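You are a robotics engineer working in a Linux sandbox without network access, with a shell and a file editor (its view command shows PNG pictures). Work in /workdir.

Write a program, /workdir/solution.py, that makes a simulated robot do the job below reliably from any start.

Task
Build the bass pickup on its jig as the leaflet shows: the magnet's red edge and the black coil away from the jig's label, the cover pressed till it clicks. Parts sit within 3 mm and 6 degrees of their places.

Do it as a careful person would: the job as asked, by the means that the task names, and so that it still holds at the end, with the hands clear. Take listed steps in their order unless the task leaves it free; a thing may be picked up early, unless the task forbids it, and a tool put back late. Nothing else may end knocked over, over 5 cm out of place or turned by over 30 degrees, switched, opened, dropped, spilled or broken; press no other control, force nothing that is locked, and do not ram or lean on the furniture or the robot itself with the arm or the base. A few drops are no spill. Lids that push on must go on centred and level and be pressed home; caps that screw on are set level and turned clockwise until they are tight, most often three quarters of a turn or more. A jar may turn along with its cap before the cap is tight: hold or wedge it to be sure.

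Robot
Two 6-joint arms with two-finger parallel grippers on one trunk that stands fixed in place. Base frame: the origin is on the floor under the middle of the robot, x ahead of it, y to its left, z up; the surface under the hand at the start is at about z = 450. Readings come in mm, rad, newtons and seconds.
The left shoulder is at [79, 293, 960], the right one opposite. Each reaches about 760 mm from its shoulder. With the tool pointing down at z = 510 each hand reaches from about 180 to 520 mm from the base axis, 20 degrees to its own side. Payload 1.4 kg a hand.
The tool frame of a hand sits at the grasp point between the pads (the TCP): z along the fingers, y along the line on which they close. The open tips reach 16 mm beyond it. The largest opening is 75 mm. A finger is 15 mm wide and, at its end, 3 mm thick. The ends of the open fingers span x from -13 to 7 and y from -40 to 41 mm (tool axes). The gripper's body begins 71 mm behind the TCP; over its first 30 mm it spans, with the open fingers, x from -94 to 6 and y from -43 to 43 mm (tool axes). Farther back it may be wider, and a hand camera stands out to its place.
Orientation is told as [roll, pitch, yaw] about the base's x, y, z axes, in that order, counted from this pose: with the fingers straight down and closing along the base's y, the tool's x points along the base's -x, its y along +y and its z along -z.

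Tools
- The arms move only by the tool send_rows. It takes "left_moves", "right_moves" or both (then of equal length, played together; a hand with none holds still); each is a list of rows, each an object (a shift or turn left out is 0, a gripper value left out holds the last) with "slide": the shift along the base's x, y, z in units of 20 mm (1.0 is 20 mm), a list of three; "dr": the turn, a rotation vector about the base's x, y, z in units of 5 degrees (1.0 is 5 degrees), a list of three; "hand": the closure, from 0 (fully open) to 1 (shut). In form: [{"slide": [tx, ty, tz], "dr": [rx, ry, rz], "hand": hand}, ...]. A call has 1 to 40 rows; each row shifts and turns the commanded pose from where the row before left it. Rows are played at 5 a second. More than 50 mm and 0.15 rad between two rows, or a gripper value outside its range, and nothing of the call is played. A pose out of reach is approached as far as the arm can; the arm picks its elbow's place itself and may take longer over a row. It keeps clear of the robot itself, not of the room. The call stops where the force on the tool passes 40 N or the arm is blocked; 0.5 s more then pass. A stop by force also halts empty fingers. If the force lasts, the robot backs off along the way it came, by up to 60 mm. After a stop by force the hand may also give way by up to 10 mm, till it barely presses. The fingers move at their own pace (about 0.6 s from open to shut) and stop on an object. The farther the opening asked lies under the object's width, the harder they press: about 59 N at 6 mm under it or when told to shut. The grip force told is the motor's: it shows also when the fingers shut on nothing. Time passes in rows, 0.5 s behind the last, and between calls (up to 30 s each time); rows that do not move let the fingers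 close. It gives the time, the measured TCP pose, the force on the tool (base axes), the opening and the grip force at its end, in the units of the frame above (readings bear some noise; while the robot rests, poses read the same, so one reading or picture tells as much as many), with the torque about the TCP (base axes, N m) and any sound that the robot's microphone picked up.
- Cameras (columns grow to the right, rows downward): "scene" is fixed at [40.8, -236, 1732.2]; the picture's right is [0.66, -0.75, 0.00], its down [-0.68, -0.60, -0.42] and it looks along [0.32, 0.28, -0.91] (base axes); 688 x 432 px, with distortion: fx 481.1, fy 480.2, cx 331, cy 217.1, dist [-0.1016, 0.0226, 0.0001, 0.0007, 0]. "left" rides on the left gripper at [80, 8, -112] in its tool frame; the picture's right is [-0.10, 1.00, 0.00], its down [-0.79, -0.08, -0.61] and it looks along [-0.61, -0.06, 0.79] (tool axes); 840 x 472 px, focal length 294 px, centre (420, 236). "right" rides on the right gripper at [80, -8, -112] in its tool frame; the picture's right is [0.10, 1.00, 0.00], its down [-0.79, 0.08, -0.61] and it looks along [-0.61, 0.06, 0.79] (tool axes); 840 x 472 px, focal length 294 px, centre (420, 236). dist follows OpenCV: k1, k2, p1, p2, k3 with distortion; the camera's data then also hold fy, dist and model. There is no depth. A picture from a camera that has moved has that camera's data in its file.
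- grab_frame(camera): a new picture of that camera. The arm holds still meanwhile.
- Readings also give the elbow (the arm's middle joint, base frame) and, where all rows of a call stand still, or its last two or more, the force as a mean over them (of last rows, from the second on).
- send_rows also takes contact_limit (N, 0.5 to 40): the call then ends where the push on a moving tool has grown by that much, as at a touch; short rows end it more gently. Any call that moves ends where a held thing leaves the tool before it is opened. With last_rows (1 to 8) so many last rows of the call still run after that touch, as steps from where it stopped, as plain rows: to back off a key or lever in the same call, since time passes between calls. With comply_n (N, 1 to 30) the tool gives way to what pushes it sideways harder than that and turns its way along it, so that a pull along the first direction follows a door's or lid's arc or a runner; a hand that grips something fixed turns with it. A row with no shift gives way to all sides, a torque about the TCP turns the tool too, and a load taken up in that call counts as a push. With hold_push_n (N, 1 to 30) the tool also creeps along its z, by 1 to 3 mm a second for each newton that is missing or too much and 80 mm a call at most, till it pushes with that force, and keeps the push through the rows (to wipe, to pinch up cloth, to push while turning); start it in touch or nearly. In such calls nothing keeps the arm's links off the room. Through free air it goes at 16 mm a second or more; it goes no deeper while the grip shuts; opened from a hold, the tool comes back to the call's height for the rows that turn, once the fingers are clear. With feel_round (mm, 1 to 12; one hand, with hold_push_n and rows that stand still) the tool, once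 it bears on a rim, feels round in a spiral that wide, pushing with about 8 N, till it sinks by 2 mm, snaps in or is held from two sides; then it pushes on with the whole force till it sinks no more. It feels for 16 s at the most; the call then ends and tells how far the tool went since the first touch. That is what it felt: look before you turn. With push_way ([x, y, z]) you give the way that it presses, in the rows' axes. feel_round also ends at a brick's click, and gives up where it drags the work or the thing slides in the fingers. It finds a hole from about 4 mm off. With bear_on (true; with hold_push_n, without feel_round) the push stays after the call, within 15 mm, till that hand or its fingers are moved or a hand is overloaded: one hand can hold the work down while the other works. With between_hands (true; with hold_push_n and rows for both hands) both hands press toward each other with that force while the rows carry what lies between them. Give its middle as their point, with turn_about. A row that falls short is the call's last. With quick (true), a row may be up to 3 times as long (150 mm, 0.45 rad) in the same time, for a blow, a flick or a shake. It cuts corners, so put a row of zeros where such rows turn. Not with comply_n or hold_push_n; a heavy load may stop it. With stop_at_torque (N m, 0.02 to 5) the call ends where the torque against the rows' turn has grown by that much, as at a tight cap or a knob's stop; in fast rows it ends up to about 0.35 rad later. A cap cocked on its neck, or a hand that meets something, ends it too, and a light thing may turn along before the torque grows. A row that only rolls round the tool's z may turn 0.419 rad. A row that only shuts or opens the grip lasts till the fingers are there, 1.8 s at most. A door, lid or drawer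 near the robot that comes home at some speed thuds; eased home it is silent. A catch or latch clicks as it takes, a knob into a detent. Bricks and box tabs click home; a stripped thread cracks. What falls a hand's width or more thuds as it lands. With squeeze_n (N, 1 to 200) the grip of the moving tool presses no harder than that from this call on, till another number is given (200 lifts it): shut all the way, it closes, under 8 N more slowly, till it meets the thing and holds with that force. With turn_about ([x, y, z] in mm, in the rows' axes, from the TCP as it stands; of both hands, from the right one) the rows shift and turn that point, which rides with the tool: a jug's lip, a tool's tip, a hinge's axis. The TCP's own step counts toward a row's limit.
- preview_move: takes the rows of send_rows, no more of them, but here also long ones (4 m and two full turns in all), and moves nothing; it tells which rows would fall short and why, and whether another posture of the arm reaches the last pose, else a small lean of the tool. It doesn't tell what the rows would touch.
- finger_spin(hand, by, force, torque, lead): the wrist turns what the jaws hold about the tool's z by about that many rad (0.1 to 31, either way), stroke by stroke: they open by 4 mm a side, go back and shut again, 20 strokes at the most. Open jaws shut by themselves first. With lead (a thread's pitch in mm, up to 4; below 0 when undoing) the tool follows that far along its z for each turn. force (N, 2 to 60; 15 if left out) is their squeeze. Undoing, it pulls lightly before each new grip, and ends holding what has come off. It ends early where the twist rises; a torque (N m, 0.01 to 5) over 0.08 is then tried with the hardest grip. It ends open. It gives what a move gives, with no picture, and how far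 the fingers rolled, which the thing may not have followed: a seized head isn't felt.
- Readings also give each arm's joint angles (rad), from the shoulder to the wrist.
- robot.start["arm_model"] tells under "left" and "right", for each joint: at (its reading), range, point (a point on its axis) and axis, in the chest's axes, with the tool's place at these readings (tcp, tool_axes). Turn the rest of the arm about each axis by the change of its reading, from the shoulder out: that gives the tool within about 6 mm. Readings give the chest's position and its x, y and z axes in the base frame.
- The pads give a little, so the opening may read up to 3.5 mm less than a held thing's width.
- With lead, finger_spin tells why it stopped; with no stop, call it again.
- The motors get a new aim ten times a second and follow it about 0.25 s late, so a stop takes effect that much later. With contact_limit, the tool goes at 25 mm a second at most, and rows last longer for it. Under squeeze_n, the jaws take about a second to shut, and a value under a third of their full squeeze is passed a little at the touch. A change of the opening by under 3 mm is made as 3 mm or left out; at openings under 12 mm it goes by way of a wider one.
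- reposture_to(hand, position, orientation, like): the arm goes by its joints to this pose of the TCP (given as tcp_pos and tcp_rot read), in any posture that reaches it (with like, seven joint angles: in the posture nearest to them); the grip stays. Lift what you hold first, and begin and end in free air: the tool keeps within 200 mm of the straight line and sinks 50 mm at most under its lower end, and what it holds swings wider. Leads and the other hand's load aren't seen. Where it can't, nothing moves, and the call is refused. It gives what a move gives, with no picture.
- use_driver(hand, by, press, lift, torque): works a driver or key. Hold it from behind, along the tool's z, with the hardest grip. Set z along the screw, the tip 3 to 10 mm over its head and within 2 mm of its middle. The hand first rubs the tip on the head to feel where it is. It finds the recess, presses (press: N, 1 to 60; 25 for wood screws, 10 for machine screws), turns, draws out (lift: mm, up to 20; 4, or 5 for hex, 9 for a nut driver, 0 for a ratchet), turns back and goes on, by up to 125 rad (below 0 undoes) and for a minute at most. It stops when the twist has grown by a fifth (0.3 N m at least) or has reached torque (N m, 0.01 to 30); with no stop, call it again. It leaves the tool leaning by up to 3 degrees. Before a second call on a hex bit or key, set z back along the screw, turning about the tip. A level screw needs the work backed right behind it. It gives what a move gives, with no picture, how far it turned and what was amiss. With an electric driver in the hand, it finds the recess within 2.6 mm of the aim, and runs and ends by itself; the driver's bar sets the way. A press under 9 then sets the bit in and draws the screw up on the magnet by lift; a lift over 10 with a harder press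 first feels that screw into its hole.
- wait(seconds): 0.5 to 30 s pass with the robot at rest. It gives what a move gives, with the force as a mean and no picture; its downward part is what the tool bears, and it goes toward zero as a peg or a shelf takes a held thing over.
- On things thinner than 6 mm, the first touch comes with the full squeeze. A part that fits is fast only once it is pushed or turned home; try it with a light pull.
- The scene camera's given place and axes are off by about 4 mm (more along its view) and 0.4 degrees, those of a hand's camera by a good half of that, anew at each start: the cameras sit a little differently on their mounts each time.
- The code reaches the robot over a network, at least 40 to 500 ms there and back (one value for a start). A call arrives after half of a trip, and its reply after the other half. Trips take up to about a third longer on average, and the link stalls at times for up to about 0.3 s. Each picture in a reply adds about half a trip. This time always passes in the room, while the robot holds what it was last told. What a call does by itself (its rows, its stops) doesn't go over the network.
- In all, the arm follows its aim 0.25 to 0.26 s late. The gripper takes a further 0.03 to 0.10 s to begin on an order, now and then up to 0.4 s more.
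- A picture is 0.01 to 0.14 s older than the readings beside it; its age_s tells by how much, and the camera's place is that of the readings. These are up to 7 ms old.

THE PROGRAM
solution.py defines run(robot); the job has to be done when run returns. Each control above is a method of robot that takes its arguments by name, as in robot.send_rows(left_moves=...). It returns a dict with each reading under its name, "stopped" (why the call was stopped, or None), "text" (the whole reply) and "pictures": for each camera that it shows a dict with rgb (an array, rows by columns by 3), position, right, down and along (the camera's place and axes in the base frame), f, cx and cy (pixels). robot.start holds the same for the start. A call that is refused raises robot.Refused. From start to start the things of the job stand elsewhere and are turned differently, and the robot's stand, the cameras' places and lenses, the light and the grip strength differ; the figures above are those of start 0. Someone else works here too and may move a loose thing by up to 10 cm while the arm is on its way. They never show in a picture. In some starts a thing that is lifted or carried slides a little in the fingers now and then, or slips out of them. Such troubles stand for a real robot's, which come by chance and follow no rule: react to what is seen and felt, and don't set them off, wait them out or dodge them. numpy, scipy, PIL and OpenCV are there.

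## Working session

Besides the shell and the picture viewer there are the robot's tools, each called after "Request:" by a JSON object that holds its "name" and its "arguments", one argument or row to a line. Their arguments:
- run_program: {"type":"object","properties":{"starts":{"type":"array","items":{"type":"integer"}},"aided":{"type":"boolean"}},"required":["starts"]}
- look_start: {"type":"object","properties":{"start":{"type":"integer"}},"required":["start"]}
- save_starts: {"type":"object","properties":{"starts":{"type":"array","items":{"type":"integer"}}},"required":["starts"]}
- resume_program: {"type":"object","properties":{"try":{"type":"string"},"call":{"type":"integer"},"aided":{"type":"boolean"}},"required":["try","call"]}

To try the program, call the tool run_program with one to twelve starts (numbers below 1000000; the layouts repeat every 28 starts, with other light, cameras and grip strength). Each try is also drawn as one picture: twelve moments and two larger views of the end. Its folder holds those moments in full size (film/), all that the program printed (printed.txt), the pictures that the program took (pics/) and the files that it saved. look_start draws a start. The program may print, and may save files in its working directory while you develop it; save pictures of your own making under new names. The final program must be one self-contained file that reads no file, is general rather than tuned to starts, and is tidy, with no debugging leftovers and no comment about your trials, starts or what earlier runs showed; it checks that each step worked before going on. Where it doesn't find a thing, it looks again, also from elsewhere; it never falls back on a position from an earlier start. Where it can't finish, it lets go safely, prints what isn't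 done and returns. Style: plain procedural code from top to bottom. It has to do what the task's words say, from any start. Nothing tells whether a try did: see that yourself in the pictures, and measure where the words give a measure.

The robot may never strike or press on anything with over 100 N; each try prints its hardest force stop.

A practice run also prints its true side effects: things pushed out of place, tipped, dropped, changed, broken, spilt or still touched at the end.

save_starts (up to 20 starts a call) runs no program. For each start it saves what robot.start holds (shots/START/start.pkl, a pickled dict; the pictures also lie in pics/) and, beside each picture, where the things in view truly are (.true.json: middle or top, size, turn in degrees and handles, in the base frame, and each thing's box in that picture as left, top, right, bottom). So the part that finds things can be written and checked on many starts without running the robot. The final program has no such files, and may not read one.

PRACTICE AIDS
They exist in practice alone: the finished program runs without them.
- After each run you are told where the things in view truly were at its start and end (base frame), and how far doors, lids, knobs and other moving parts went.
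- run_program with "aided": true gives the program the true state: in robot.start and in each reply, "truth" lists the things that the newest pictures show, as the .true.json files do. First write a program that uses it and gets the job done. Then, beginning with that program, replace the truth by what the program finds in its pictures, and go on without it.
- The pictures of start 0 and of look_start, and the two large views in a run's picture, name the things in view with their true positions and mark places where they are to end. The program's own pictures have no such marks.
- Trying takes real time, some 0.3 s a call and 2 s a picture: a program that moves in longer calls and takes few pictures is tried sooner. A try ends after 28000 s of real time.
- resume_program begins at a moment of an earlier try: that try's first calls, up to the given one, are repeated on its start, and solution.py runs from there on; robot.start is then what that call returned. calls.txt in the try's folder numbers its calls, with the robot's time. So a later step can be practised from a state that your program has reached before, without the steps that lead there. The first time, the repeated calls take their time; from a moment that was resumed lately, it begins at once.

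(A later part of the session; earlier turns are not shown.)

```bash
cd /workdir && cat src/d_vision.py src/e_find.py
```

```text
# ---------------------------------------------------------------- pictures

FINGER_TIP = 16.0
FINGER_PROFILE = np.array([   # along the tool's z: front edge, back edge, thickness
    [15.9, 5.7, -4.5, 2.9], [0.0, 6.0, -18.6, 5.5], [-14.0, 6.0, -33.0, 8.3],
    [-30.0, 6.5, -50.0, 14.5], [-48.0, 6.5, -90.0, 22.0], [-66.0, 6.5, -94.0, 24.0]])
VIEW_SPREAD = rad([0.07, 0.08, 0.1, 0.12, 0.12, 0.12])


def camera_mount(hand):
    return ARMS[hand]["mount"] @ twist_pose(ARMS[hand]["errors"][12:18])


def place_view(view):
    hand = view["hand"]
    view["joints"] = view["q"] + joint_error(hand, view["q"]) + view["bias"]
    view["tool"] = tool_at(hand, view["joints"])
    view["pose"] = view["tool"] @ camera_mount(hand)


def make_view(hand, picture):
    """A picture with the camera's pose and a mask of the pixels that the gripper leaves free."""
    arm = ARMS[hand]
    view = {"hand": hand, "q": arm["q"], "bias": arm["bias"], "opening": arm["opening"], "f": picture["f"],
            "centre": np.array([picture["cx"], picture["cy"]]) - 0.5, "rgb": picture["rgb"],
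            "image": picture["rgb"].astype(np.float32), "maps": {}}
    place_view(view)
    z, front, back, thickness = FINGER_PROFILE.T
    hulls = [[(x, j * y, depth) for x, y, depth in ((8, 26, -66), (7, 43, -71), (-40, 45, -90), (30, 22, -110))
              for j in BOTH]]
    hulls += [[(x[k], j * (view["opening"] / 2 + out * thickness[k]), z[k])
               for k in (n, n + 1) for x in (front, back) for out in (0, 1)]
              for n in range(len(z) - 1) for j in BOTH]
    covered = np.zeros(view["rgb"].shape[:2], np.uint8)
    for hull in hulls:
        pixels = project(view, carry(view["tool"], hull))
        cv2.fillConvexPoly(covered, cv2.convexHull(np.round(pixels).astype(np.int32)), 1)
    view["free"] = cv2.dilate(covered, np.ones((9, 9))) == 0
    view["free"][[0, 1, -2, -1]] = view["free"][:, [0, 1, -2, -1]] = False
    return view


def project(view, points):
    local = (points - view["pose"][:3, 3]) @ view["pose"][:3, :3]
    return local[..., :2] / np.maximum(local[..., 2:], 1.0) * view["f"] + view["centre"]


def sample(image, pixels, *more):
    """Nearest pixels of an image; those outside give its border."""
    columns = np.clip(pixels[..., 0] + 0.5, 0, image.shape[1] - 1).astype(int)
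    rows = np.clip(pixels[..., 1] + 0.5, 0, image.shape[0] - 1).astype(int)
    return image[(rows, columns) + more]


def behind_boxes(points, eye, boxes, margin):
    """Which points are hidden from the eye by boxes that are grown by the margin."""
    way = 1 / (eye - points + 1e-9)[:, None]
    first = (boxes[:, :3] - margin - points[:, None]) * way
    second = (boxes[:, 3:] + margin - points[:, None]) * way
    enter, leave = np.minimum(first, second).max(2), np.maximum(first, second).min(2)
    return (leave > np.maximum(enter, 0)).any(1)


def facing_edges(shape, eye):
    """The shape's edges and the contours of its posts, as seen from a point of its frame."""
    edges = [shape["edges"]]
    for x, y, foot, top, radius in shape["posts"]:
        toward = np.arctan2(eye[1] - y, eye[0] - x)
        wide = np.arccos(min(radius / np.hypot(eye[0] - x, eye[1] - y), 1))
        for angle in (toward - wide, toward + wide):
            spot = x + radius * np.cos(angle), y + radius * np.sin(angle)
            edges.append(line(spot + (foot + 1,), spot + (top - 1,), 1.5))
        if radius == POLE_RADIUS:
            for z, inward, open_end in ((foot, 1, eye[2] < foot), (top, -1, eye[2] > top)):
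                edges.append(arc(x, y, z, radius - 0.9) if open_end else
                             arc(x, y, z + 0.6 * inward, radius - 0.2, toward - wide, toward + wide))
            return np.vstack(edges)
    edges = np.vstack(edges)
    return edges[~behind_boxes(edges[:, :3], eye, shape["boxes"], -0.03)]


def in_sight(view, points, but=None):
    """Which points are in the picture and hidden by nothing that is known."""
    clear = sample(view["free"], project(view, points))
    for thing in THINGS.values():
        if thing is not but and clear.any():
            inward = inv(thing["pose"])
            clear[clear] = ~behind_boxes(carry(inward, points[clear]), carry(inward, view["pose"][:3, 3]),
                                         thing["shape"]["boxes"], 0.3)
    return clear


def visible_edges(view, thing):
    edges = facing_edges(thing["shape"], carry(inv(thing["pose"]), view["pose"][:3, 3]))
    return edges[in_sight(view, carry(thing["pose"], edges[:, :3]), thing)]


def edge_geometry(view, pose, edges):
    """Pixels and normals of edge points, and how far they move across for a twist of the pose."""
    relative = inv(view["pose"]) @ pose
    points, ways = carry(relative, edges[:, :3]), edges[:, 3:] @ relative[:3, :3].T
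    rays = points[:, :2] / points[:, 2:]
    along = ways[:, :2] - rays * ways[:, 2:]
    normals = along[:, ::-1] * [-1, 1] / (norm(along, axis=1)[:, None] + 1e-9)
    slope = np.c_[normals, -(normals * rays).sum(1)] * view["f"] / points[:, 2:] @ relative[:3, :3]
    return rays * view["f"] + view["centre"], normals, np.c_[slope, np.cross(edges[:, :3], slope)]


def nearest_edges(image, pixels, normals, reach):
    """Distance along each normal to the picture's edge, and the edge's contrast."""
    steps = np.arange(-reach - 1.5, reach + 1.6, 0.5)
    spots = pixels[:, None] + steps[:, None] * normals[:, None]
    profile = 0
    for aside in (-1, 0, 1):
        at = (spots + aside * normals[:, None, ::-1] * [1, -1]).astype(np.float32)
        profile = profile + cv2.remap(image, at[..., 0], at[..., 1], cv2.INTER_CUBIC) / 3
    change = norm((profile[:, 4:] - profile[:, :-4]).reshape(len(pixels), len(steps) - 4, -1), axis=2)
    before, middle, after = change[:, :-2], change[:, 1:-1], change[:, 2:]
    peaks = np.where((middle >= after) & (middle > before), middle, 0)
    best = (np.sqrt(peaks) * np.exp(-(steps[3:-3] / reach) ** 2)).argmax(1)
    a, b, c = (part[np.arange(len(pixels)), best] for part in (before, middle, after))
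    fine = 0.25 * np.clip((a - c) / (a - 2 * b + c - 1e-9), -1, 1)
    return steps[3:-3][best] + fine, peaks[np.arange(len(pixels)), best]


def edge_equations(view, pose, edges, reach):
    """Linear equations that would bring the edges onto those of the picture."""
    pixels, normals, slopes = edge_geometry(view, pose, edges)
    offsets, contrast = nearest_edges(view["image"], pixels, normals, reach)
    return slopes, offsets, contrast ** 2 / (contrast ** 2 + 20 ** 2)


def normal_equations(equations, twist, reach):
    slopes, offsets, weights = equations
    scale = max(0.45, reach / 3.5)
    weights = weights / (1 + ((offsets - slopes @ twist) / scale) ** 2) ** 2 / (3 * scale) ** 2
    return (slopes.T * weights) @ slopes, slopes.T @ (weights * offsets)


def camera_twists(view, pose):
    """How a thing at this pose seems to move with each joint, the camera's mount and the arm's root."""
    inward = inv(pose)
    _, points, axes = arm_chain(view["hand"], view["joints"])
    points, axes = carry(inward, points), axes @ inward[:3, :3].T
    return (-np.c_[np.cross(points, axes), axes].T, -twist_map(inward @ view["pose"]),
            -twist_map(inward @ arm_root(view["hand"])))


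def finger_edges(opening):
    """The contours of the open fingers' ends that the camera sees, in the tool frame."""
    z, front, back, thickness = FINGER_PROFILE[:3].T
    edges = []
    for j in BOTH:
        inner, outer = j * opening / 2, j * (opening / 2 + thickness)
        edges += [line((front[k], outer[k], z[k]), (front[k + 1], outer[k + 1], z[k + 1]), 1.5) for k in (0, 1)]
        edges.append(line((front[0], inner, z[0]), (front[0], outer[0], z[0]), 0.3))
        edges.append(line((back[0], inner, z[0]), (back[1], inner, z[1]), 1.5))
    return np.vstack(edges)


def adjust(views, things, reaches, calibrate=False, looseness=1.0):
    """Fits the poses of things and views, and if asked both arms' errors, to the pictures' edges."""
    for reach in reaches:
        arms = list(ARMS.values())
        known = [np.diag((ERROR_SPREAD * (1 if calibrate else 1e-4)) ** -2.0) for _ in arms]
        known += [np.diag((VIEW_SPREAD * looseness) ** -2.0) for _ in views]
        known += [inv(thing["spread"]) for thing in things]
        away = np.concatenate([(arm["errors"] - USUAL_ERRORS) * calibrate for arm in arms]
                              + [view["bias"] for view in views]
                              + [pose_twist(inv(thing["prior"]) @ thing["pose"]) for thing in things])
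        pairs = []
        for v, view in enumerate(views):
            errors = 24 * list(ARMS).index(view["hand"]) + np.arange(24)
            load = gravity_load(view["hand"], view["q"])
            if calibrate and view["opening"] > 60:
                pairs.append((edge_equations(view, view["tool"], finger_edges(view["opening"]), reach + 2),
                              errors[12:18], camera_twists(view, view["tool"])[1]))
            for t, thing in enumerate(things):
                edges = visible_edges(view, thing)
                if len(edges) > 12:
                    joints, mount, root = camera_twists(view, thing["pose"])
                    columns = np.r_[errors, 48 + 6 * v + np.arange(6), 48 + 6 * (len(views) + t) + np.arange(6)]
                    pairs.append((edge_equations(view, thing["pose"], edges, reach), columns,
                                  np.hstack([joints, joints * load, mount, root, joints, np.eye(6)])))
        prior, step = block_diag(*known), 0 * away
        for _ in range(4):
            matrix, vector = prior.copy(), -prior @ away
            for equations, columns, chain in pairs:
                part, pull = normal_equations(equations, chain @ step[columns], reach)
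                matrix[np.ix_(columns, columns)] += chain.T @ part @ chain
                vector[columns] += chain.T @ pull
            step = np.linalg.solve(matrix, vector)
        for arm, change in zip(arms, step[:48].reshape(2, 24)):
            arm["errors"] = arm["errors"] + change * calibrate
        changes = step[48:].reshape(-1, 6)
        for view, change in zip(views, changes):
            view["bias"] = view["bias"] + change
            place_view(view)
        for thing, change in zip(things, changes[len(views):]):
            thing["pose"] = thing["pose"] @ twist_pose(change)


def edge_map(view, blur):
    """How near each pixel lies to an edge of each of eight directions, from 0 to 255."""
    maps = view["maps"]
    if 0 not in maps:
        logs = cv2.GaussianBlur(np.log(view["image"] + 25), (0, 0), 0.8)
        across, down = cv2.Sobel(logs, -1, 1, 0, scale=0.125), cv2.Sobel(logs, -1, 0, 1, scale=0.125)
        a, b = (across ** 2 - down ** 2).sum(2), 2 * (across * down).sum(2)
        slope, angle = np.sqrt(np.hypot(a, b)), np.arctan2(b, a) / 2
        rows, columns = np.indices(slope.shape, np.float32)
        beside = [cv2.remap(slope, columns + s * np.cos(angle), rows + s * np.sin(angle), cv2.INTER_LINEAR)
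                  for s in (-1, 1, -3, 3)]
        ridge = view["free"] & (slope >= np.maximum(*beside[:2]))
        power = np.maximum(slope - np.minimum(*beside[2:]), 0)[ridge] ** 2
        strength = power / (power + 0.02 ** 2)
        apart = abs((angle[ridge, None] / np.pi * 8 - np.arange(8) + 4) % 8 - 4)
        maps[0] = np.zeros(slope.shape + (8,), np.uint8)
        maps[0][ridge] = 255 * strength[:, None] * np.clip(1.6 - 1.25 * apart, 0, 1)
    if blur not in maps:
        smooth = cv2.GaussianBlur(maps[0].astype(np.float32), (0, 0), blur) * (2.5 * blur)
        maps[blur] = np.minimum(smooth, 255).astype(np.uint8)
    return maps[blur]


def edge_support(view, poses, edges, blur):
    """For each of many poses, the picture's support for each edge point, from 0 to 1."""
    relative = inv(view["pose"]) @ poses
    turns = relative[:, :3, :3].transpose(0, 2, 1)
    points, ways = edges[:, :3] @ turns + relative[:, None, :3, 3], edges[:, 3:] @ turns
    rays = points[..., :2] / points[..., 2:]
    along = ways[..., :2] - rays * ways[..., 2:]
    bins = np.round(np.arctan2(along[..., 0], -along[..., 1]) / np.pi * 8).astype(int) % 8
    return sample(edge_map(view, blur), rays * view["f"] + view["centre"], bins) / 255


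def search(views, thing, covariance, blurs=(5, 2.5, 1.2), count=2500, keep=40):
    """Random search for the thing's pose. Gives the best twist and the share of edges it explains."""
    seen = [(view, visible_edges(view, thing)) for view in views]
    seen = [(view, edges[::1 + len(edges) * len(seen) // 300]) for view, edges in seen if len(edges) > 12]
    if not seen:
        return np.zeros(6), 0.0
    slopes = np.vstack([edge_geometry(view, thing["pose"], edges)[2] for view, edges in seen])
    stiffness = inv(covariance)
    twists = RNG.normal(size=(count, 6)) @ np.linalg.cholesky(covariance).T
    twists[0] = 0
    for blur in np.repeat(blurs, 3):
        poses = thing["pose"] @ twist_pose(twists)
        scores = np.hstack([edge_support(view, poses, edges, blur) for view, edges in seen]).mean(1)
        order = np.argsort(0.003 * (twists @ stiffness * twists).sum(1) - scores)[:keep]
        best = twists[order]
        scatter = np.linalg.cholesky(inv(slopes.T @ slopes / len(slopes) * 4 / blur ** 2 + 6 * stiffness))
        twists = np.vstack([best, np.repeat(best, 15, 0) + RNG.normal(size=(15 * len(best), 6)) @ scatter.T])
    return best[0], scores[order[0]]


def align_view(view, thing, looseness):
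    """Corrects the view's pose by a search for a thing whose place is known."""
    joints = camera_twists(view, thing["pose"])[0]
    twist, score = search([view], thing, (joints * (VIEW_SPREAD * looseness) ** 2) @ joints.T)
    if score > 0.35:
        view["bias"] = view["bias"] + np.linalg.solve(joints, twist)
        place_view(view)


# ---------------------------------------------------------------- finding things

CELL = 2.0
GRID = np.stack(np.meshgrid(np.arange(150, 790, CELL), np.arange(-340, 428, CELL), [BENCH_Z],
                            indexing="ij"), -1)[:, :, 0]
ON_BENCH = spread([10, 10, 0.2], [0.1, 0.1, 10])
PROPPED = spread(10, 10)
STANDING = spread([5, 5, 0.3], [0.2, 0.2, 0.01])
FALLEN = spread(4, [10, 10, 0.01])
KNOWN = spread(0.25, 0.15)

CREAM, BLACK, WOOD, RED = (0.55, 0.5, 0.3), (-0.9, -0.9, -0.85), (0.4, 0.15, -0.25), (0.3, -1.0, -1.0)
COIL_HOLES = [(4, 4, x, 0, BLACK) for x in POLE_HOLES]
LOOKS = {   # kind of shape, heights of the face that is looked for, its patches (half sizes, middle, tone)
    "rack": ("rack", (12,), [(76, 34, 0, 0, WOOD)]
             + [(4, 4, x, j * 20, BLACK) for x in (-54, -18, 18, 54) for j in BOTH]),
    "cover": ("cover", (23,), [(50, 28, 0, 0, BLACK)]),
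    "ring": ("ring", (11,), [(66, 37, 0, 0, CREAM), (50, 28, 0, 0, (0, 0, 0))]),
    "cream coil": ("coil", (12,), [(44, 11, 0, 0, CREAM)] + COIL_HOLES),
    "black coil": ("coil", (12,), [(44, 11, 0, 0, BLACK)]),
    "magnet": ("magnet", (8,), [(36, 6.5, 0, 0, BLACK), (36, 2.5, 0, 4.5, RED)]),
< truncated lines 287-304 >
...s logarithms, counted from the colour of the bench."""
    if "tones" not in view:
        pixels = project(view, GRID[40:220:4, 60:320:4].reshape(-1, 3))
        logs = np.log(cv2.GaussianBlur(view["image"], (0, 0), 0.7) + 10)
        seen = sample(logs, pixels)[sample(view["free"], pixels)]
        view["tones"] = logs - np.median(seen if len(seen) else logs.reshape(-1, 3), axis=0)
    return view["tones"]


def blueness(view):
    return np.clip((tones(view)[..., 2] - tones(view)[..., 0] - 0.3) / 0.25, 0, 1)


def label_in_front(views, jig):
    """Whether the jig's face at -y is paler in its middle than toward its ends."""
    along = np.arange(-78, 79, 3.0)
    points = carry(jig["pose"], np.c_[along, np.full(len(along), -45), np.full(len(along), 7)])
    paler = []
    for view in views:
        eye = carry(inv(jig["pose"]), view["pose"][:3, 3])
        if eye[1] + 45 < -0.4 * norm(eye) and in_sight(view, points, jig).mean() > 0.7:
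            red = sample(tones(view), project(view, points))[:, 0]
            paler.append(np.percentile(red[abs(along) < 33], 70) - np.median(red[abs(along) > 42]))
    return not paler or np.median(paler) > 0.1


def find_jig(views):
    """Finds the blue jig and calibrates both arms on its outline. The label ends up at the jig's -y."""
    votes, looks = 0, 1
    for view in views:
        pixels = project(view, GRID + 15 * UP)
        votes = votes + sample(blueness(view) * view["free"], pixels)
        looks = looks + sample(view["free"], pixels)
    count, labels, stats, _ = cv2.connectedComponentsWithStats((votes / looks > 0.4).astype(np.uint8))
    if count < 2 or stats[1:, 4].max() * CELL ** 2 < 7000:
        return False
    spots = GRID[labels == 1 + stats[1:, 4].argmax()][:, :2]
    long_way = np.linalg.eigh(np.cov(spots.T))[1][:, 1]
    pose = on_bench(*spots.mean(0), np.arctan2(long_way[1], long_way[0]) % np.pi - np.pi)
    jig = add_thing("jig", "jig", pose, spread([30, 30, 0.1], [0.05, 0.05, 10]))
    jig["shape"] = shape_of([outline(85, 45, 13)], [box(1, 1, 0, 1)])
    images = [view["image"] for view in views]
    for view in views:
        view["image"] = 100 * cv2.GaussianBlur(blueness(view), (0, 0), 1.5)
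    adjust(views, [jig], (50, 50, 35, 25, 15, 10), calibrate=True)
    for view, image in zip(views, images):
        view["image"] = image
    jig["shape"] = SHAPES["jig"]
    for looseness in (8, 3):
        for view in views:
            align_view(view, jig, looseness)
        adjust(views, [jig], (3, 2.5, 2), calibrate=True, looseness=looseness / 2)
    if not label_in_front(views, jig):
        jig["pose"] = jig["prior"] = jig["pose"] @ spin(2, np.pi)
    return True


def cell_of(points):
    """The column and row in the grid of cells."""
    return (points - GRID[0, 0])[..., 1::-1] / CELL


def footprint(thing, margin):
    """Which cells lie under the thing."""
    covered = np.zeros(GRID.shape[:2], np.uint8)
    for corners in box_corners(thing["shape"]["boxes"], margin):
        hull = cv2.convexHull(np.round(16 * cell_of(carry(thing["pose"], corners))).astype(np.int32))
        cv2.fillConvexPoly(covered, hull, 1, shift=4)
    return covered > 0


def from_above(view, image, height):
    """An image of the view, laid onto the cells at this height over the bench."""
    lens = np.array([[view["f"], 0, view["centre"][0]], [0, view["f"], view["centre"][1]], [0, 0, 1]])
    cells = np.c_[[0, CELL, 0, 0], [CELL, 0, 0, 0], np.r_[GRID[0, 0] + height * UP, 1]]
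    return cv2.warpPerspective(image, lens @ inv(view["pose"])[:3] @ cells, GRID.shape[1::-1],
                               flags=cv2.INTER_LINEAR | cv2.WARP_INVERSE_MAP)


def view_weights(view, height):
    """How much the view tells about each cell: the nearer the more, and nothing where it is hidden."""
    x, y, z = view["pose"][:3, 3]
    away = (GRID[:, :1, 0] - x) ** 2 + (GRID[:1, :, 1] - y) ** 2 + (z - BENCH_Z) ** 2
    ahead = (GRID - view["pose"][:3, 3]) @ view["pose"][:3, 2] > 0
    return (from_above(view, view["free"].astype(np.uint8), height) * ahead * (200 ** 2 / away) ** 2).astype(np.float32)


def bench_mosaic(views, height):
    """The tones at this height over the bench, counted from those of the surroundings."""
    total, weights = 0, 1e-6
    for view in views:
        weight = view_weights(view, height)[..., None]
        total, weights = total + weight * from_above(view, tones(view), height), weights + weight
    mosaic = total / weights
    bench = cv2.medianBlur(np.clip(mosaic * 200 + 128, 0, 255).astype(np.uint8), 101)
    return ((mosaic - (bench - 128.0) / 200) * (weights > 0.005)).astype(np.float32)


def likely_places(mosaic, patches):
    """The places and turns at which the patches match the mosaic best, with their scores."""
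    half = np.abs(np.array([patch[:4] for patch in patches])).reshape(-1, 2, 2).sum(1).max(0) + 7
    cells = int(norm(half) / CELL) + 1
    offsets = CELL * np.stack(np.mgrid[-cells:cells + 1, -cells:cells + 1], -1)
    colour_only = 0.75 * (patches[0][4] == WOOD)
    mosaic = mosaic - colour_only * mosaic.mean(2, keepdims=True)
    size = mosaic.shape[:2]
    spectrum = fft.rfft2(np.roll(np.dstack([mosaic, (mosaic ** 2).sum(2)]), (cells, cells), (0, 1)).transpose(2, 0, 1))
    best, turns = np.zeros(size), np.zeros(size)
    for turn in rad(np.arange(0, 360 if patches[-1][4] == RED else 180, 5)):
        local = offsets @ spin(2, turn)[:2, :2]
        template = np.zeros((4,) + local.shape[:2], np.float32)
        for half_x, half_y, x, y, tone in patches:
            share = np.clip(([half_x, half_y] - abs(local - [x, y])) / CELL + 0.5, 0, 1).prod(2)
            template[:3] += share * (np.reshape(tone, (3, 1, 1)) - template[:3])
        template -= colour_only * template[:3].mean(0)
        template[3] = (abs(local) < half).all(2)
        product = spectrum * fft.rfft2(template, size).conj()
        match, energy, own = fft.irfft2(product[:3].sum(0)), fft.irfft2(product[3]), (template[:3] ** 2).sum()
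        score = match / np.sqrt(own * (np.maximum(energy, 0) + 0.15 * own))
        turns[score > best] = turn
        best = np.maximum(best, score)
    peaks = np.argwhere((best == cv2.dilate(best, np.ones((11, 11)))) & (best > 0.35))
    return [(best[i, j], *GRID[i, j, :2], turns[i, j]) for i, j in peaks]


def best_views(views, thing, count):
    """The views that show most of the thing, and from nearest."""
    worth = [len(visible_edges(view, thing)) / norm(view["pose"][:3, 3] - thing["pose"][:3, 3]) ** 2
             for view in views]
    return [views[k] for k in np.argsort(worth)[::-1][:count] if worth[k] > 0]


def find_part(name, views):
    """Looks for a large thing by its colours, then checks and refines it by its edges."""
    kind, heights, patches = LOOKS[name]
    taken = np.any([footprint(thing, 3) for thing in THINGS.values() if thing["kind"] != "pole"], axis=0)
    places = [place + (height - heights[0],) for height in heights
              for place in likely_places(bench_mosaic(views, height) * ~taken[..., None], patches)]
    results = []
    for match, x, y, turn, lift in sorted(places, reverse=True)[:4]:
        for uncertainty, range_, cost in ((ON_BENCH, spread([3, 3, 0.2], [0.1, 0.1, 3]), 0.0),
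                                          (PROPPED, spread([3, 3, 4], [4, 4, 3]), 0.06)):
            if match > max(places)[0] - 0.15:
                thing = add_thing(name, kind, on_bench(x, y, turn, lift * (cost > 0)), uncertainty)
                twist, score = search(best_views(views, thing, 5), thing, range_, (3, 1.5), 1200)
                results.append((score + 0.5 * match - cost, score, thing["pose"] @ twist_pose(twist), uncertainty))
                del THINGS[name]
    if not results or max(result[1] for result in results) < 0.48:
        return False
    _, score, pose, uncertainty = max(results, key=lambda result: result[0])
    add_thing(name, kind, pose, uncertainty)["score"] = score
    return True


def find_leaflet(mosaic):
    """The foot of the leaflet is the long straight edge behind the jig where the bench turns white."""
    rise = cv2.Sobel(mosaic.mean(2), -1, 0, 1, ksize=5)
    x, y = THINGS["jig"]["pose"][:2, 3]
    along = np.arange(-150, 150, 4.0)
    feet = []
    for turn in rad(np.arange(-15, 15.1, 0.5)):
        for foot in np.arange(x + 130, GRID[-1, 0, 0], CELL):
            cells = cell_of(np.c_[foot - along * np.tan(turn), y + along, along])
            feet.append((np.percentile(sample(rise, cells), 30), foot, turn))
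    strength, foot, turn = max(feet)
    if strength > 1.5:
        settle(add_thing("leaflet", "leaflet", on_bench(foot - 8, y, turn) @ spin(1, rad(22))))


def stray_edges(view):
    """How dense the edges lie that no known thing accounts for."""
    edges = edge_map(view, 0).max(2) / np.float32(255)
    known = np.zeros(edges.shape, np.uint8)
    for thing in THINGS.values():
        points = visible_edges(view, thing)
        for start, end in zip(*(project(view, carry(thing["pose"], points[:, :3] + s * 2 * points[:, 3:])) for s in BOTH)):
            cv2.line(known, start.round().astype(int).tolist(), end.round().astype(int).tolist(), 1, 4)
    return cv2.GaussianBlur(edges * (edges > 0.4) * (known == 0), (0, 0), 3)


def support_height(spots):
    """The top of the fixtures at these spots of the bench, counted from the bench."""
    heights = np.zeros(len(spots))
    for thing in [THINGS[name] for name in ("jig", "rack", "rest") if name in THINGS]:
        local = carry(inv(thing["pose"]), spots)[:, None, :2]
        boxes = thing["shape"]["boxes"]
        over = ((local > boxes[:, :2]) & (local < boxes[:, 3:5])).all(2)
        heights = np.maximum(heights, (over * boxes[:, 5]).max(1))
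    return heights


def fit_pole(views, spot, fallen):
    """The best standing or fallen pole near a spot: its score, pose and freedom."""
    x, y, floor = spot[0], spot[1], support_height(spot[None])[0]
    poses = [on_bench(x, y, 0, floor)]
    if fallen:
        poses = [on_bench(x, y, turn, floor + POLE_RADIUS + 12.5 * np.sin(slope)) @ spin(1, np.pi / 2 - slope)
                 @ shift(z=-12.5) for turn in rad(np.arange(0, 360, 20)) for slope in rad([0, 22]) if slope or turn < 3]
    pole = {"shape": SHAPES["pole"], "pose": poses[0]}
    views = best_views(views, pole, 7)
    if fallen:
        rough = [search(views, dict(pole, pose=pose), spread([3, 3, 3], 1), (2.5,), 40, 4)[1] for pose in poses]
        pole["pose"] = poses[int(np.argmax(rough))]
    for share in (0.6, 0.25):
        twist, score = search(views, pole, (FALLEN if fallen else STANDING) * share ** 2, (2.5, 1.2), 200, 12)
        pole["pose"] = pole["pose"] @ twist_pose(twist)
    middle = carry(pole["pose"], [0, 0, 12.5])
    colours = np.reshape([sample(tones(view), project(view, middle)) for view in views], (-1, 3))
    if len(views) < 2 or np.median(colours) < -0.7 or np.median(np.ptp(colours, axis=1)) > 0.3:
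        score = 0.0
    score -= 0.08 * fallen + 0.12 * sum(norm(middle - miss) < 8 for miss in JOB["misses"])
    return score, pole["pose"], FALLEN if fallen else STANDING


def stray_votes(views, height):
    """How well the views agree, for each cell at this height, on edges that belong to nothing known."""
    weights = [np.sqrt(view_weights(view, height)) for view in views]
    votes = sum(weight * from_above(view, np.minimum(stray_edges(view), 0.15), height)
                for view, weight in zip(views, weights)) / (sum(weights) + 0.3)
    votes = cv2.GaussianBlur(votes, (0, 0), 1)
    votes -= cv2.morphologyEx(votes, cv2.MORPH_OPEN, np.ones((15, 15)))
    for thing in THINGS.values():
        if thing["kind"] not in ("rack", "rest", "jig"):
            votes[footprint(thing, 2)] = 0
    return votes


def standing_votes(views, cells):
    """How well the views show a standing pole on each of the cells."""
    edges = facing_edges(SHAPES["pole"], np.array([150, 0, 200]))[::2]
    spots = GRID[cells] + support_height(GRID[cells])[:, None] * UP
    total, weights = np.zeros(len(spots)), np.full(len(spots), 0.3)
    for view in views:
        weight = np.sqrt(view_weights(view, 15))[cells]
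        seen = weight > 0.15
        toward = view["pose"][:3, 3] - spots[seen]
        poses = spin(2, np.arctan2(toward[:, 1], toward[:, 0]))
        poses[:, :3, 3] = spots[seen]
        total[seen] += weight[seen] * edge_support(view, poses, edges, 1.5).mean(1)
        weights[seen] += weight[seen]
    votes = np.zeros(GRID.shape[:2])
    votes[cells] = total / weights
    return votes


def best_cells(votes, least, count):
    peaks = np.argwhere((votes == cv2.dilate(votes, np.ones((9, 9)))) & (votes > least))
    return [GRID[i, j] for i, j in sorted(peaks, key=lambda peak: -votes[tuple(peak)])[:count]]


def loose_poles():
    return [thing for thing in THINGS.values() if thing["kind"] == "pole" and thing["loose"]]


def note_poles(fits, least, wanted):
    """Adds the best of the fitted poles until as many as wanted are known."""
    for score, pose, freedom in sorted(fits, key=lambda fit: -fit[0]):
        middle = carry(pose, [0, 0, 12.5])
        apart = [norm(carry(pole["pose"], [0, 0, 12.5]) - middle) for pole in loose_poles()]
        if score > least and len(apart) < wanted and min(apart, default=99) > 9:
            name = next(f"pole {k}" for k in range(1, 99) if f"pole {k}" not in THINGS)
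            add_thing(name, "pole", pose, freedom)["score"] = score


def find_poles(views, wanted):
    """Looks for standing poles first, and for fallen ones if some are missing."""
    cells = stray_votes(views, 23) > 0.012
    fits = [fit_pole(views, spot, False) for spot in best_cells(standing_votes(views, cells), 0.1, wanted + 6)]
    note_poles(fits, 0.38, wanted)
    if len(loose_poles()) < wanted:
        spots = best_cells(stray_votes(views, 7), 0.025, 24)
        note_poles(fits + [fit_pole(views, spot, True) for spot in spots], 0.2, wanted)


def map_bench(views):
    """Notes the leaflet and the cells that show bare bench."""
    mosaic = bench_mosaic(views, 0)
    find_leaflet(mosaic)
    bare = (abs(mosaic).max(2) < 0.16) & (mosaic != 0).any(2)
    JOB["bare"] = cv2.morphologyEx(bare.astype(np.uint8), cv2.MORPH_OPEN, np.ones((5, 5))) > 0


def find_everything(views):
    """Finds the jig, the fixtures and all parts that are not built in yet. Tells whether there is a jig."""
    for thing in [thing for thing in THINGS.values() if thing["loose"]]:
        del THINGS[thing["name"]]
    if "jig" in THINGS:
        for view in views:
            align_view(view, THINGS["jig"], 3)
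    elif not find_jig(views):
        return False
    for name in LOOKS:
        if name not in THINGS:
            find_part(name, views)
    adjust(views, list(THINGS.values()), (3, 2, 1.5), calibrate=True)
    map_bench(views)
    find_poles(views, 8 - sum(thing["kind"] == "pole" for thing in THINGS.values()))
    for thing in THINGS.values():
        settle(thing)
    return True
```

```bash
cd /workdir && cat src/f_plan.py src/g_act.py src/h_job.py
```

```text
# ---------------------------------------------------------------- planning

LEANS = rad(np.arange(-45, 56, 5))
SKEWS = rad([0, 15, -15, 30, -30, 45, -45])
GAPS = (6.0, 3.0)           # room between an open finger and the part
DETOUR = 4.0                # cost of setting a part down and gripping it anew
BODY_FRONT, BODY_TOP = 179.0, 908.0
BULK = box_corners([[-94, -43, -110, 8, 43, -71], [-94, -30, -71, -70, 30, -50], [66, -21, -130, 92, 21, -104],
                    [-82, -38, -200, -6, 38, -110]]).reshape(-1, 3)


def gripper_points():
    """Points on the shut gripper, and how far each moves for one mm of opening."""
    points = []
    for z in np.r_[np.arange(FINGER_TIP, -30, -4), -38, -48, -60]:
        front, back, thickness = (np.interp(-z, -FINGER_PROFILE[:, 0], FINGER_PROFILE[:, k]) for k in (1, 2, 3))
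        points += [(x, j * y, z, j / 2) for x in np.linspace(back, front + 0.5, min(2 + int((front - back) / 5), 9))
                   for y in (0, thickness) for j in BOTH]
    points += [tuple(point) + (0,) for point in BULK]
    points += [(x, y, z, 0) for x, z in ((92, -104), (79, -98), (92, -130), (66, -104)) for y in range(-21, 22, 7)]
    return np.array(points)


GRIPPER = gripper_points()


def gripper_at(tools, openings):
    points = GRIPPER[:, :3] + np.multiply.outer(np.multiply.outer(openings, GRIPPER[:, 3]), [0, 1, 0])
    return carry(tools, points)


def clearance(tools, openings, but=None):
    """For each tool pose, the least room between the gripper and the bench or a known thing."""
    points = gripper_at(tools, np.broadcast_to(openings, len(tools))).astype(np.float32)
    margins = 0.03 * np.maximum(FINGER_TIP - 10 - GRIPPER[:, 2], 0)
    room = points[..., 2] - BENCH_Z + 2.5 * (margins == 0)
    for thing in THINGS.values():
        if thing is not but:
            corners = carry(thing["pose"], box_corners(thing["shape"]["boxes"]).reshape(-1, 3))
            near = ((points > corners.min(0) - 10) & (points < corners.max(0) + 10)).all(-1)
            local, boxes = carry(inv(thing["pose"]), points[near])[:, None], thing["shape"]["boxes"]
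            outside = np.maximum(boxes[:, :3] - local, local - boxes[:, 3:])
            away = norm(np.maximum(outside, 0), axis=2) + np.minimum(outside.max(2), 0)
            room[near] = np.minimum(room[near], away.min(1))
    return (room - margins).min(1)


def reach_cost(hand, tools):
    """How near the arm comes to its limits, the bench and the robot's body; infinite beyond them."""
    stack = tools.reshape(-1, 4, 4)
    room = np.minimum(joint_room(joints_for(hand, stack)), joint_room(joints_for(hand, shift(z=50) @ stack)) + 0.02)
    bulk = carry(stack, BULK)
    ahead = np.where(bulk[..., 2] < BODY_TOP + 30, bulk[..., 0], 999).min(1) - BODY_FRONT
    ahead = np.minimum(ahead, stack[:, 0, 3] - BODY_FRONT)
    above = bulk[..., 2].min(1) - BENCH_Z
    cost = 0.15 / np.maximum(room, 1e-3) + np.maximum(1 - ahead / 12, 0) ** 2 + np.maximum(1 - above / 12, 0) ** 2
    return np.where((room > 0.03) & (ahead > -10) & (above > 2), cost, np.inf).reshape(tools.shape[:-2])


def pose_cost(hand, tools, openings, but=None):
    """The cost of reach and of tight room together."""
    cost = reach_cost(hand, tools)
    able = np.isfinite(cost)
    room = clearance(tools[able], np.broadcast_to(openings, cost.shape)[able], but)
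    cost[able] += np.where(room > 0, 3 * np.maximum(1 - room / 4.5, 0) ** 2, np.inf)
    return cost


def lean_cost(tools):
    """An upright hand sees best where a part goes."""
    return ((np.arcsin(-tools[..., 2, 0]) + rad(5)) / rad(28)) ** 2


def grasps_of(kind):
    """Tool poses in a part's frame, with the widths there and their costs."""
    grasps, widths, costs = [], [], []
    for x, y, z, yaw, width, cost in GRIPS[kind]:
        for turn in (yaw, yaw + np.pi)[:1 if kind == "pole" else 2]:
            for lean in LEANS:
                lift = 5 * abs(np.sin(lean)) * (kind != "pole")
                grasps.append(hand_pose(x, y, z + lift, turn, lean) @ shift(-0.6, 0, -FINGER_TIP))
                widths.append(width)
                costs.append(cost + (x * np.cos(turn) + y * np.sin(turn)) / 30)
    return np.array(grasps), np.array(widths), np.array(costs)


def same_turns(kind):
    """The turns about its upright axis that leave a part as it was."""
    return spin(2, rad(np.arange(0, 360, {"pole": 15, "magnet": 360}.get(kind, 180))))


def same_poses(thing):
    """The poses that describe the thing equally well: a pole may be rolled, or turned end for end."""
    pose = thing["pose"]
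    if thing["kind"] != "pole":
        return pose[None]
    ends = [pose, pose @ shift(z=POLE_HEIGHT) @ spin(0, np.pi)]
    if abs(pose[2, 2]) > 0.95:
        return ends[int(pose[2, 2] < 0)] @ same_turns("pole")
    return np.array([end @ spin(2, np.arctan2(end[2, 1], end[2, 0]) + half) for end in ends for half in (0, np.pi)])


def free_spots(thing):
    """Poses in which the thing could lie on the bare bench, each with a cost for being crowded."""
    taken = ~JOB["bare"] & ~footprint(thing, 10)
    for other in THINGS.values():
        if other is not thing:
            taken |= footprint(other, 0)
    room = cv2.distanceTransform((~taken).astype(np.uint8), cv2.DIST_L2, 3) * CELL
    pitch = 50 if thing["kind"] == "pole" else 25
    spots = np.array([on_bench(x, y, turn) for x in range(270, 560, pitch) for y in range(-300, 301, pitch)
                      for turn in rad(np.arange(0, 360, 30))])
    half_x, half_y = thing["shape"]["size"][:2]
    points = [(x, y, 0) for x in np.linspace(-half_x, half_x, 7) for y in (-half_y, 0, half_y)]
    margins = sample(room, cell_of(carry(spots, points))).min(1)
    return spots[margins > 14], (30 / margins[margins > 14]) ** 2


def places_for(step):
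    """The poses that complete a step, as offsets from the part that it builds on."""
    return shift(*step["at"]) @ same_turns(step["kind"])


def placing_cost(hand, thing, step, grasps, widths):
    """The cost of each way to complete the step (rows) with each grasp (columns)."""
    tools = (THINGS[step["on"]]["pose"] @ places_for(step) @ shift(z=step["drop"]))[:, None] @ grasps
    return pose_cost(hand, tools, widths + 7, thing) + lean_cost(tools)


def stopovers(thing, step):
    """Free spots from which the step can be completed, with the cost of doing so."""
    grasps, widths, costs = grasps_of(thing["kind"])
    spots, crowding = free_spots(thing)
    remaining = np.full(len(spots), np.inf)
    for hand in SIDE:
        placing = placing_cost(hand, thing, step, grasps, widths).min(0) + costs
        best = np.argsort(placing)[:12]
        for turn in same_turns(thing["kind"])[::6]:
            again = reach_cost(hand, spots[:, None] @ turn @ grasps[best])
            remaining = np.minimum(remaining, (again + placing[best]).min(1))
    able = np.isfinite(remaining)
    return spots[able], (remaining + crowding + DETOUR)[able]


def within_reach(hand, tool):
    """Asks the robot whether it could play this pose, coming from above."""
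    arm = ARMS[hand]
    q = joints_for(hand, tool)
    goal = tool_at(hand, q - joint_error(hand, q), True)
    path = [arm["command"], joints_for(hand, shift(z=70) @ goal, True)]
    poses = [tool_at(hand, q, True) for q in np.linspace(*path, 5)] + [shift(z=-3) @ goal]
    if np.isnan(poses).any():
        return False
    reply = JOB["robot"].preview_move(**{hand + "_moves": [row_between(a, b) for a, b in zip(poses, poses[1:])]})
    return "would fall short" not in reply["text"]


def choose_grasp(thing, step):
    """The best way to pick the thing up for this step, or None."""
    grasps, widths, costs = grasps_of(thing["kind"])
    spots, remaining = stopovers(thing, step)
    poses = same_poses(thing)
    options = []
    for hand in SIDE:
        onward = placing_cost(hand, thing, step, grasps, widths).min(0)
        for skew in SKEWS[:1 if thing["kind"] in ("pole", "ring") else None]:
            if abs(skew) / rad(10) + 2 * (skew != 0) > min([option[0] for option in options], default=np.inf):
                break
            approaches = grasps.copy()
            approaches[:, :3, :3] = spin(2, skew)[:3, :3] @ grasps[:, :3, :3]
            approaches[:, :3, 3] = carry(grasps, [[0, 0, FINGER_TIP]])[:, 0] - FINGER_TIP * approaches[:, :3, 2]
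            for gap in GAPS:
                openings = np.minimum(widths / np.cos(skew) + 16 * abs(np.tan(skew)) + 2 * gap, FULL_OPENING)
                picking = pose_cost(hand, poses[:, None] @ approaches, openings) + costs
                picking += abs(skew) / rad(10) + 2 * (skew != 0) + 0.3 * lean_cost(grasps)
                for flat in np.argsort(picking, axis=None)[:60]:
                    p, g = np.unravel_index(flat, picking.shape)
                    if np.isfinite(picking[p, g]):
                        further = onward[g]
                        if further > DETOUR and len(spots):
                            further = min(further, (reach_cost(hand, spots @ grasps[g]) + remaining).min())
                        options.append((picking[p, g] + further, {
                            "hand": hand, "pose": poses[p], "approach": approaches[g], "grasp": grasps[g],
                            "opening": openings[g], "width": widths[g]}))
    for cost, plan in sorted(options, key=lambda option: option[0])[:25]:
        if np.isfinite(cost) and within_reach(plan["hand"], plan["pose"] @ plan["approach"]):
            return dict(plan, cost=cost)
    return None


def choose_place(hand, step):
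    """Where the held thing goes next: a thing to go by, an offset from it, and whether that ends the step."""
    thing = JOB["held"]
    grasp = inv(thing["grip"])
    options = [(cost, THINGS[step["on"]], offset, True) for offset, cost in zip(
        places_for(step), placing_cost(hand, thing, step, grasp[None], thing["width"])[:, 0])]
    if min(option[0] for option in options) > DETOUR:
        spots, remaining = stopovers(thing, step)
        costs = pose_cost(hand, spots @ grasp, thing["width"] + 10, thing) + remaining
        options += [(cost, THINGS["jig"], inv(THINGS["jig"]["pose"]) @ spot, False) for spot, cost in zip(spots, costs)]
    for cost, base, offset, final in sorted(options, key=lambda option: option[0])[:25]:
        if np.isfinite(cost) and within_reach(hand, base["pose"] @ offset @ shift(z=step["drop"] * final) @ grasp):
            return base, offset, final
    return None


# ---------------------------------------------------------------- looking and handling

SURVEY = (   # for the left hand: x, y, z, yaw and lean
    (260, 270, 880, 0, -8), (260, 80, 880, 0, -8), (380, 90, 880, 0, -3), (380, 290, 880, 0, -5),
    (500, 290, 870, 0, 0), (530, 110, 870, -10, 15), (540, 230, 860, -80, 10), (420, 130, 910, -90, 0),
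    (290, 130, 880, -80, 10), (430, 150, 870, 55, 0), (430, 60, 850, -90, 10), (420, 30, 840, -80, 30),
    (420, 40, 850, -20, 20), (400, 40, 880, 40, 15))
CARRY_Z = BENCH_Z + 56       # everything on the bench is lower than this
HOVER = 4.0
IN_HAND = spread([0.5, 0.15, 1.0], [0.5, 2.0, 0.5])
SLIPPED = spread([2.5, 0.3, 2.5], [0.7, 5.0, 0.7])
PRESENT = {"pole": 0.25}     # the share of its edges that shows a thing to be there


def lowest_point(hand, tool):
    points = gripper_at(tool, ARMS[hand]["opening"])
    if JOB["held"]:
        corners = box_corners(JOB["held"]["shape"]["boxes"]).reshape(-1, 3)
        points = np.vstack([points, carry(tool @ JOB["held"]["grip"], corners)])
    return points[:, 2].min()


def raised(hand, tool):
    """The pose above this one at which the hand and its load clear everything."""
    return shift(z=max(CARRY_Z - lowest_point(hand, tool), 0)) @ tool


def swing_to(hand, pose, opening=None):
    """Moves over everything on the bench, evenly in the joints."""
    if lowest_point(hand, tool_pose(hand)) < CARRY_Z - 6:
        slide_to(hand, raised(hand, tool_pose(hand)), 8)
    ARMS[hand]["bias"] = np.zeros(6)
    here, there = true_joints(hand), joints_for(hand, pose)
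    if np.isnan(there).any():
        return False
    count = 2 + int(max(1.6 * row_size(row_between(tool_at(hand, here), pose)), abs(there - here).max() / 0.1))
    path = np.linspace(here, there, count + 1)[1:]
    higher = joints_for(hand, np.array([raised(hand, tool_at(hand, q)) for q in path]))
    return follow(hand, np.where(np.isnan(higher).any(1)[:, None], path, higher), opening)


def park(hand):
    swing_to(hand, hand_pose(270, SIDE[hand] * 420, 970, 0, 0), FULL_OPENING)


def use(hand):
    """Clears the other hand away."""
    for other in SIDE:
        if other != hand and tool_pose(other)[2, 3] < 950:
            park(other)


def take_view(hand):
    return make_view(hand, JOB["robot"].grab_frame(camera=hand)["pictures"][hand])


def survey():
    """Tours the bench with both cameras and finds what is on it."""
    views = []
    for hand, side in SIDE.items():
        use(hand)
        for k, (x, y, z, yaw, lean) in enumerate(SURVEY):
            swing_to(hand, hand_pose(x, side * y, z, rad(side * yaw), rad(lean)), FULL_OPENING * (k % 4 == 0))
            views.append(take_view(hand))
    return find_everything(views)


def near_things(view):
    return [thing for thing in THINGS.values()
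            if thing is not JOB["held"] and norm(thing["pose"][:3, 3] - view["pose"][:3, 3]) < 380]


def fit_held(view):
    """Measures how the held thing lies in the fingers."""
    held, tool, bias = JOB["held"], view["tool"], view["bias"]
    view["bias"] = np.zeros(6)
    place_view(view)
    inward = twist_map(inv(held["first grip"]))
    held.update(pose=view["tool"] @ held["grip"], prior=view["tool"] @ held["first grip"],
                spread=inward @ IN_HAND @ inward.T)
    twist, held["score"] = search([view], held, inward @ SLIPPED @ inward.T, (2.5, 1.2), 600, 20)
    held["pose"] = held["pose"] @ twist_pose(twist)
    adjust([view], [held], (2, 1.5, 1.5), looseness=1e-3)
    held["grip"] = inv(view["tool"]) @ held["pose"]
    view["bias"] = bias
    place_view(view)
    held["pose"] = tool @ held["grip"]


def look(hand, sought=None, scope=1.0):
    """Takes a picture and corrects by it the hand's pose, the held thing's and that of a sought thing.

    Gives the share of the sought thing's edges that the picture shows.
    """
    view = take_view(hand)
    if JOB["held"]:
        fit_held(view)
    adjust([view], [thing for thing in near_things(view) if thing is not sought], (5, 3, 2, 1.5), looseness=3)
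    score = 0.0
    if sought:
        twist, score = search([view], sought, sought["freedom"] * 0.1 * scope ** 2 + KNOWN, (3, 1.5), 900, 25)
        if score > PRESENT.get(sought["kind"], 0.45):
            sought["pose"] = sought["pose"] @ twist_pose(twist)
            sought["spread"] = sought["freedom"]
            adjust([view], near_things(view), (2, 1.5), looseness=3)
            settle(sought)
    ARMS[hand]["bias"] = view["bias"]
    if JOB["held"]:
        JOB["held"]["pose"] = view["tool"] @ JOB["held"]["grip"]
    return score


def still_there(hand, thing):
    return look(hand, thing) > PRESENT.get(thing["kind"], 0.45)


def holding(hand):
    """Whether the fingers' opening still fits the held thing; if not, it counts as lost."""
    if JOB["held"] and not -4.5 < ARMS[hand]["opening"] - JOB["held"]["width"] < 2.5:
        JOB["held"] = None
    return JOB["held"] is not None


def pick(thing, plan):
    """Looks at the thing, straddles it, looks again and grips it. Tells whether it is held."""
    hand, approach = plan["hand"], plan["approach"]
    thing["pose"] = plan["pose"]
    settle(thing)
    use(hand)
    if not swing_to(hand, raised(hand, thing["pose"] @ approach), plan["opening"]):
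        return False
    for height in (CARRY_Z - BENCH_Z - 22, 0):
        if not still_there(hand, thing):
            return False
        top = carry(thing["pose"], box_corners(thing["shape"]["boxes"]).reshape(-1, 3))[:, 2].max()
        height = height and top + 5 - lowest_point(hand, thing["pose"] @ approach)
        if not height:
            trim(hand, shift(z=5) @ thing["pose"] @ approach, [0, 0, FINGER_TIP], [9, 9, 9, 9, 9, 9])
        slide_to(hand, shift(z=height) @ thing["pose"] @ approach)
    trim(hand, thing["pose"] @ approach, [0, 0, FINGER_TIP], [1, 0.9, 1, 1.2, 1.0, 1.2])
    look(hand, thing, 0.5)
    off = pose_twist(inv(tool_pose(hand)) @ thing["pose"] @ approach)
    if norm(off[:3]) > 5:
        return False
    set_fingers(hand, 0)
    grip = twist_pose(off * [1, 0, 1, 0, 1, 0]) @ inv(plan["grasp"])
    thing.update({"grip": grip, "first grip": grip, "width": plan["width"]})
    JOB["held"] = thing
    if holding(hand):
        slide_to(hand, raised(hand, tool_pose(hand)))
    return holding(hand)


def height_over(hand, base, offset):
    """How high the held thing's underside is over its place."""
    return (inv(base["pose"] @ offset) @ tool_pose(hand) @ JOB["held"]["grip"])[2, 3]


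def tool_for(base, offset, height):
    return base["pose"] @ offset @ shift(z=height) @ inv(JOB["held"]["grip"])


def shoulder_turn(hand, q, point, depth):
    """The turn of the shoulder alone that lowers a point of the tool by this depth."""
    tool, points, axes = arm_chain(hand, q)
    return np.eye(6)[1] * depth / -np.cross(axes[1], carry(tool, point) - points[1])[2]


def enter(hand, base, offset, step):
    """Lines the held thing up over its guides and lowers it onto them. Tells whether it went on."""
    held, entry = JOB["held"], step["entry"]
    q = joints_for(hand, tool_for(base, offset, entry))
    slide_to(hand, tool_at(hand, q - shoulder_turn(hand, q, held["grip"][:3, 3], HOVER)), 4)
    for _ in range(4):
        if not holding(hand):
            return False
        look(hand)
        if trim(hand, tool_for(base, offset, entry), held["grip"][:3, 3], [99, 99, 99, 0.25, 0.25, 0.25]):
            break
    depth = min(entry - step["drop"] + 1.5, 6)
    for _ in range(3):
        q = true_joints(hand)
        turn = shoulder_turn(hand, q, held["grip"][:3, 3], height_over(hand, base, offset) - entry + depth)
        follow(hand, q + np.linspace(0, 1, 6)[1:, None] * turn, relax=False)
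        if height_over(hand, base, offset) < entry - 1.6:
            return True
        depth += 2
    return False


def let_go(hand):
    """Opens the fingers as far as there is room, and lifts them away."""
    held = JOB["held"]
    openings = np.minimum(held["width"] + np.array([10, 7, 5]), FULL_OPENING)
    room = clearance(np.tile(shift(z=2) @ tool_pose(hand), (3, 1, 1)), openings, held)
    held["pose"] = tool_pose(hand) @ held["grip"]
    set_fingers(hand, openings[np.minimum(room, 1).argmax()])
    JOB["held"] = None
    slide_to(hand, raised(hand, tool_pose(hand)), 5)


def place(hand, base, offset, step):
    """Brings the held thing to its place, or without a step to a spot on the bench. Tells whether it got there."""
    held = JOB["held"]
    swing_to(hand, raised(hand, tool_for(base, offset, step["entry"] + 10 if step else 0)))
    for _ in range(5):
        if not holding(hand):
            return False
        look(hand)
        if not step or enter(hand, base, offset, step):
            break
        if holding(hand):
            slide_to(hand, tool_for(base, offset, step["entry"] + 12))
    else:
        return False
    slide_to(hand, tool_for(base, offset, (step["drop"] if step else 0) - 1.5), 3)
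    if not holding(hand):
        return False
    let_go(hand)
    held["pose"] = base["pose"] @ offset
    held["freedom"] = STANDING if held["kind"] == "pole" else ON_BENCH
    settle(held)
    return True


# ---------------------------------------------------------------- the job

def step_of(name, kind, on, at, entry, drop=0.0):
    """A part goes to a place on another. Its guides begin at the height entry; it is let go at the height drop."""
    return {"name": name, "kind": kind, "on": on, "at": at, "entry": entry, "drop": drop}


STEPS = [step_of("plate", "plate", "jig", (0, 0, 15), 12),
         step_of("magnet", "magnet", "plate", (0, 0, 2.5), 4),
         step_of("cream coil", "coil", "plate", (0, -12, 10.5), 8.5),
         step_of("black coil", "coil", "plate", (0, 12, 10.5), 8.5, 5.8)]
STEPS += [step_of("pole", "pole", coil, (x, 0, -8), 20, 12) for coil in ("black coil", "cream coil") for x in POLE_HOLES]
STEPS += [step_of("cover", "cover", "plate", (0, 0, 2.5), 24),
          step_of("ring", "ring", "cover", (0, 0, 0), 23, 18)]


def seated(hand, thing, step):
    """Looks whether the thing lies in its place."""
    thing["freedom"] = spread([1, 1, 6], [2, 2, 1.5])
    if not still_there(hand, thing):
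        return False
    off = min((pose_twist(inv(THINGS[step["on"]]["pose"] @ offset) @ thing["pose"]) for offset in places_for(step)),
              key=lambda twist: norm(twist[3:]))
    thing["off"] = off
    return norm(off[:3]) < 2 and norm(off[3:5]) < rad(3)


def build_in(step):
    """Tries once to carry out a step. Tells whether it is done."""
    candidates = loose_poles() if step["kind"] == "pole" else [THINGS.get(step["name"])]
    for thing in filter(None, candidates):
        plan = choose_grasp(thing, step)
        if plan:
            break
    else:
        survey()
        return False
    hand = plan["hand"]
    if not pick(thing, plan):
        set_fingers(hand, plan["opening"])
        survey()
        return False
    look(hand)
    base, offset, final = choose_place(hand, step)
    if not place(hand, base, offset, step if final else None):
        raise RuntimeError("not placed")
    if final:
        thing["loose"] = False
        seated(hand, thing, step)
    return final


def run(robot):
    set_up(robot)
    for hand in SIDE:
        park(hand)
    survey()
    for step in STEPS:
        if not any(build_in(step) for _ in range(4)):
            print("Not done:", step["name"])
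            break
    for hand in SIDE:
        park(hand)
```

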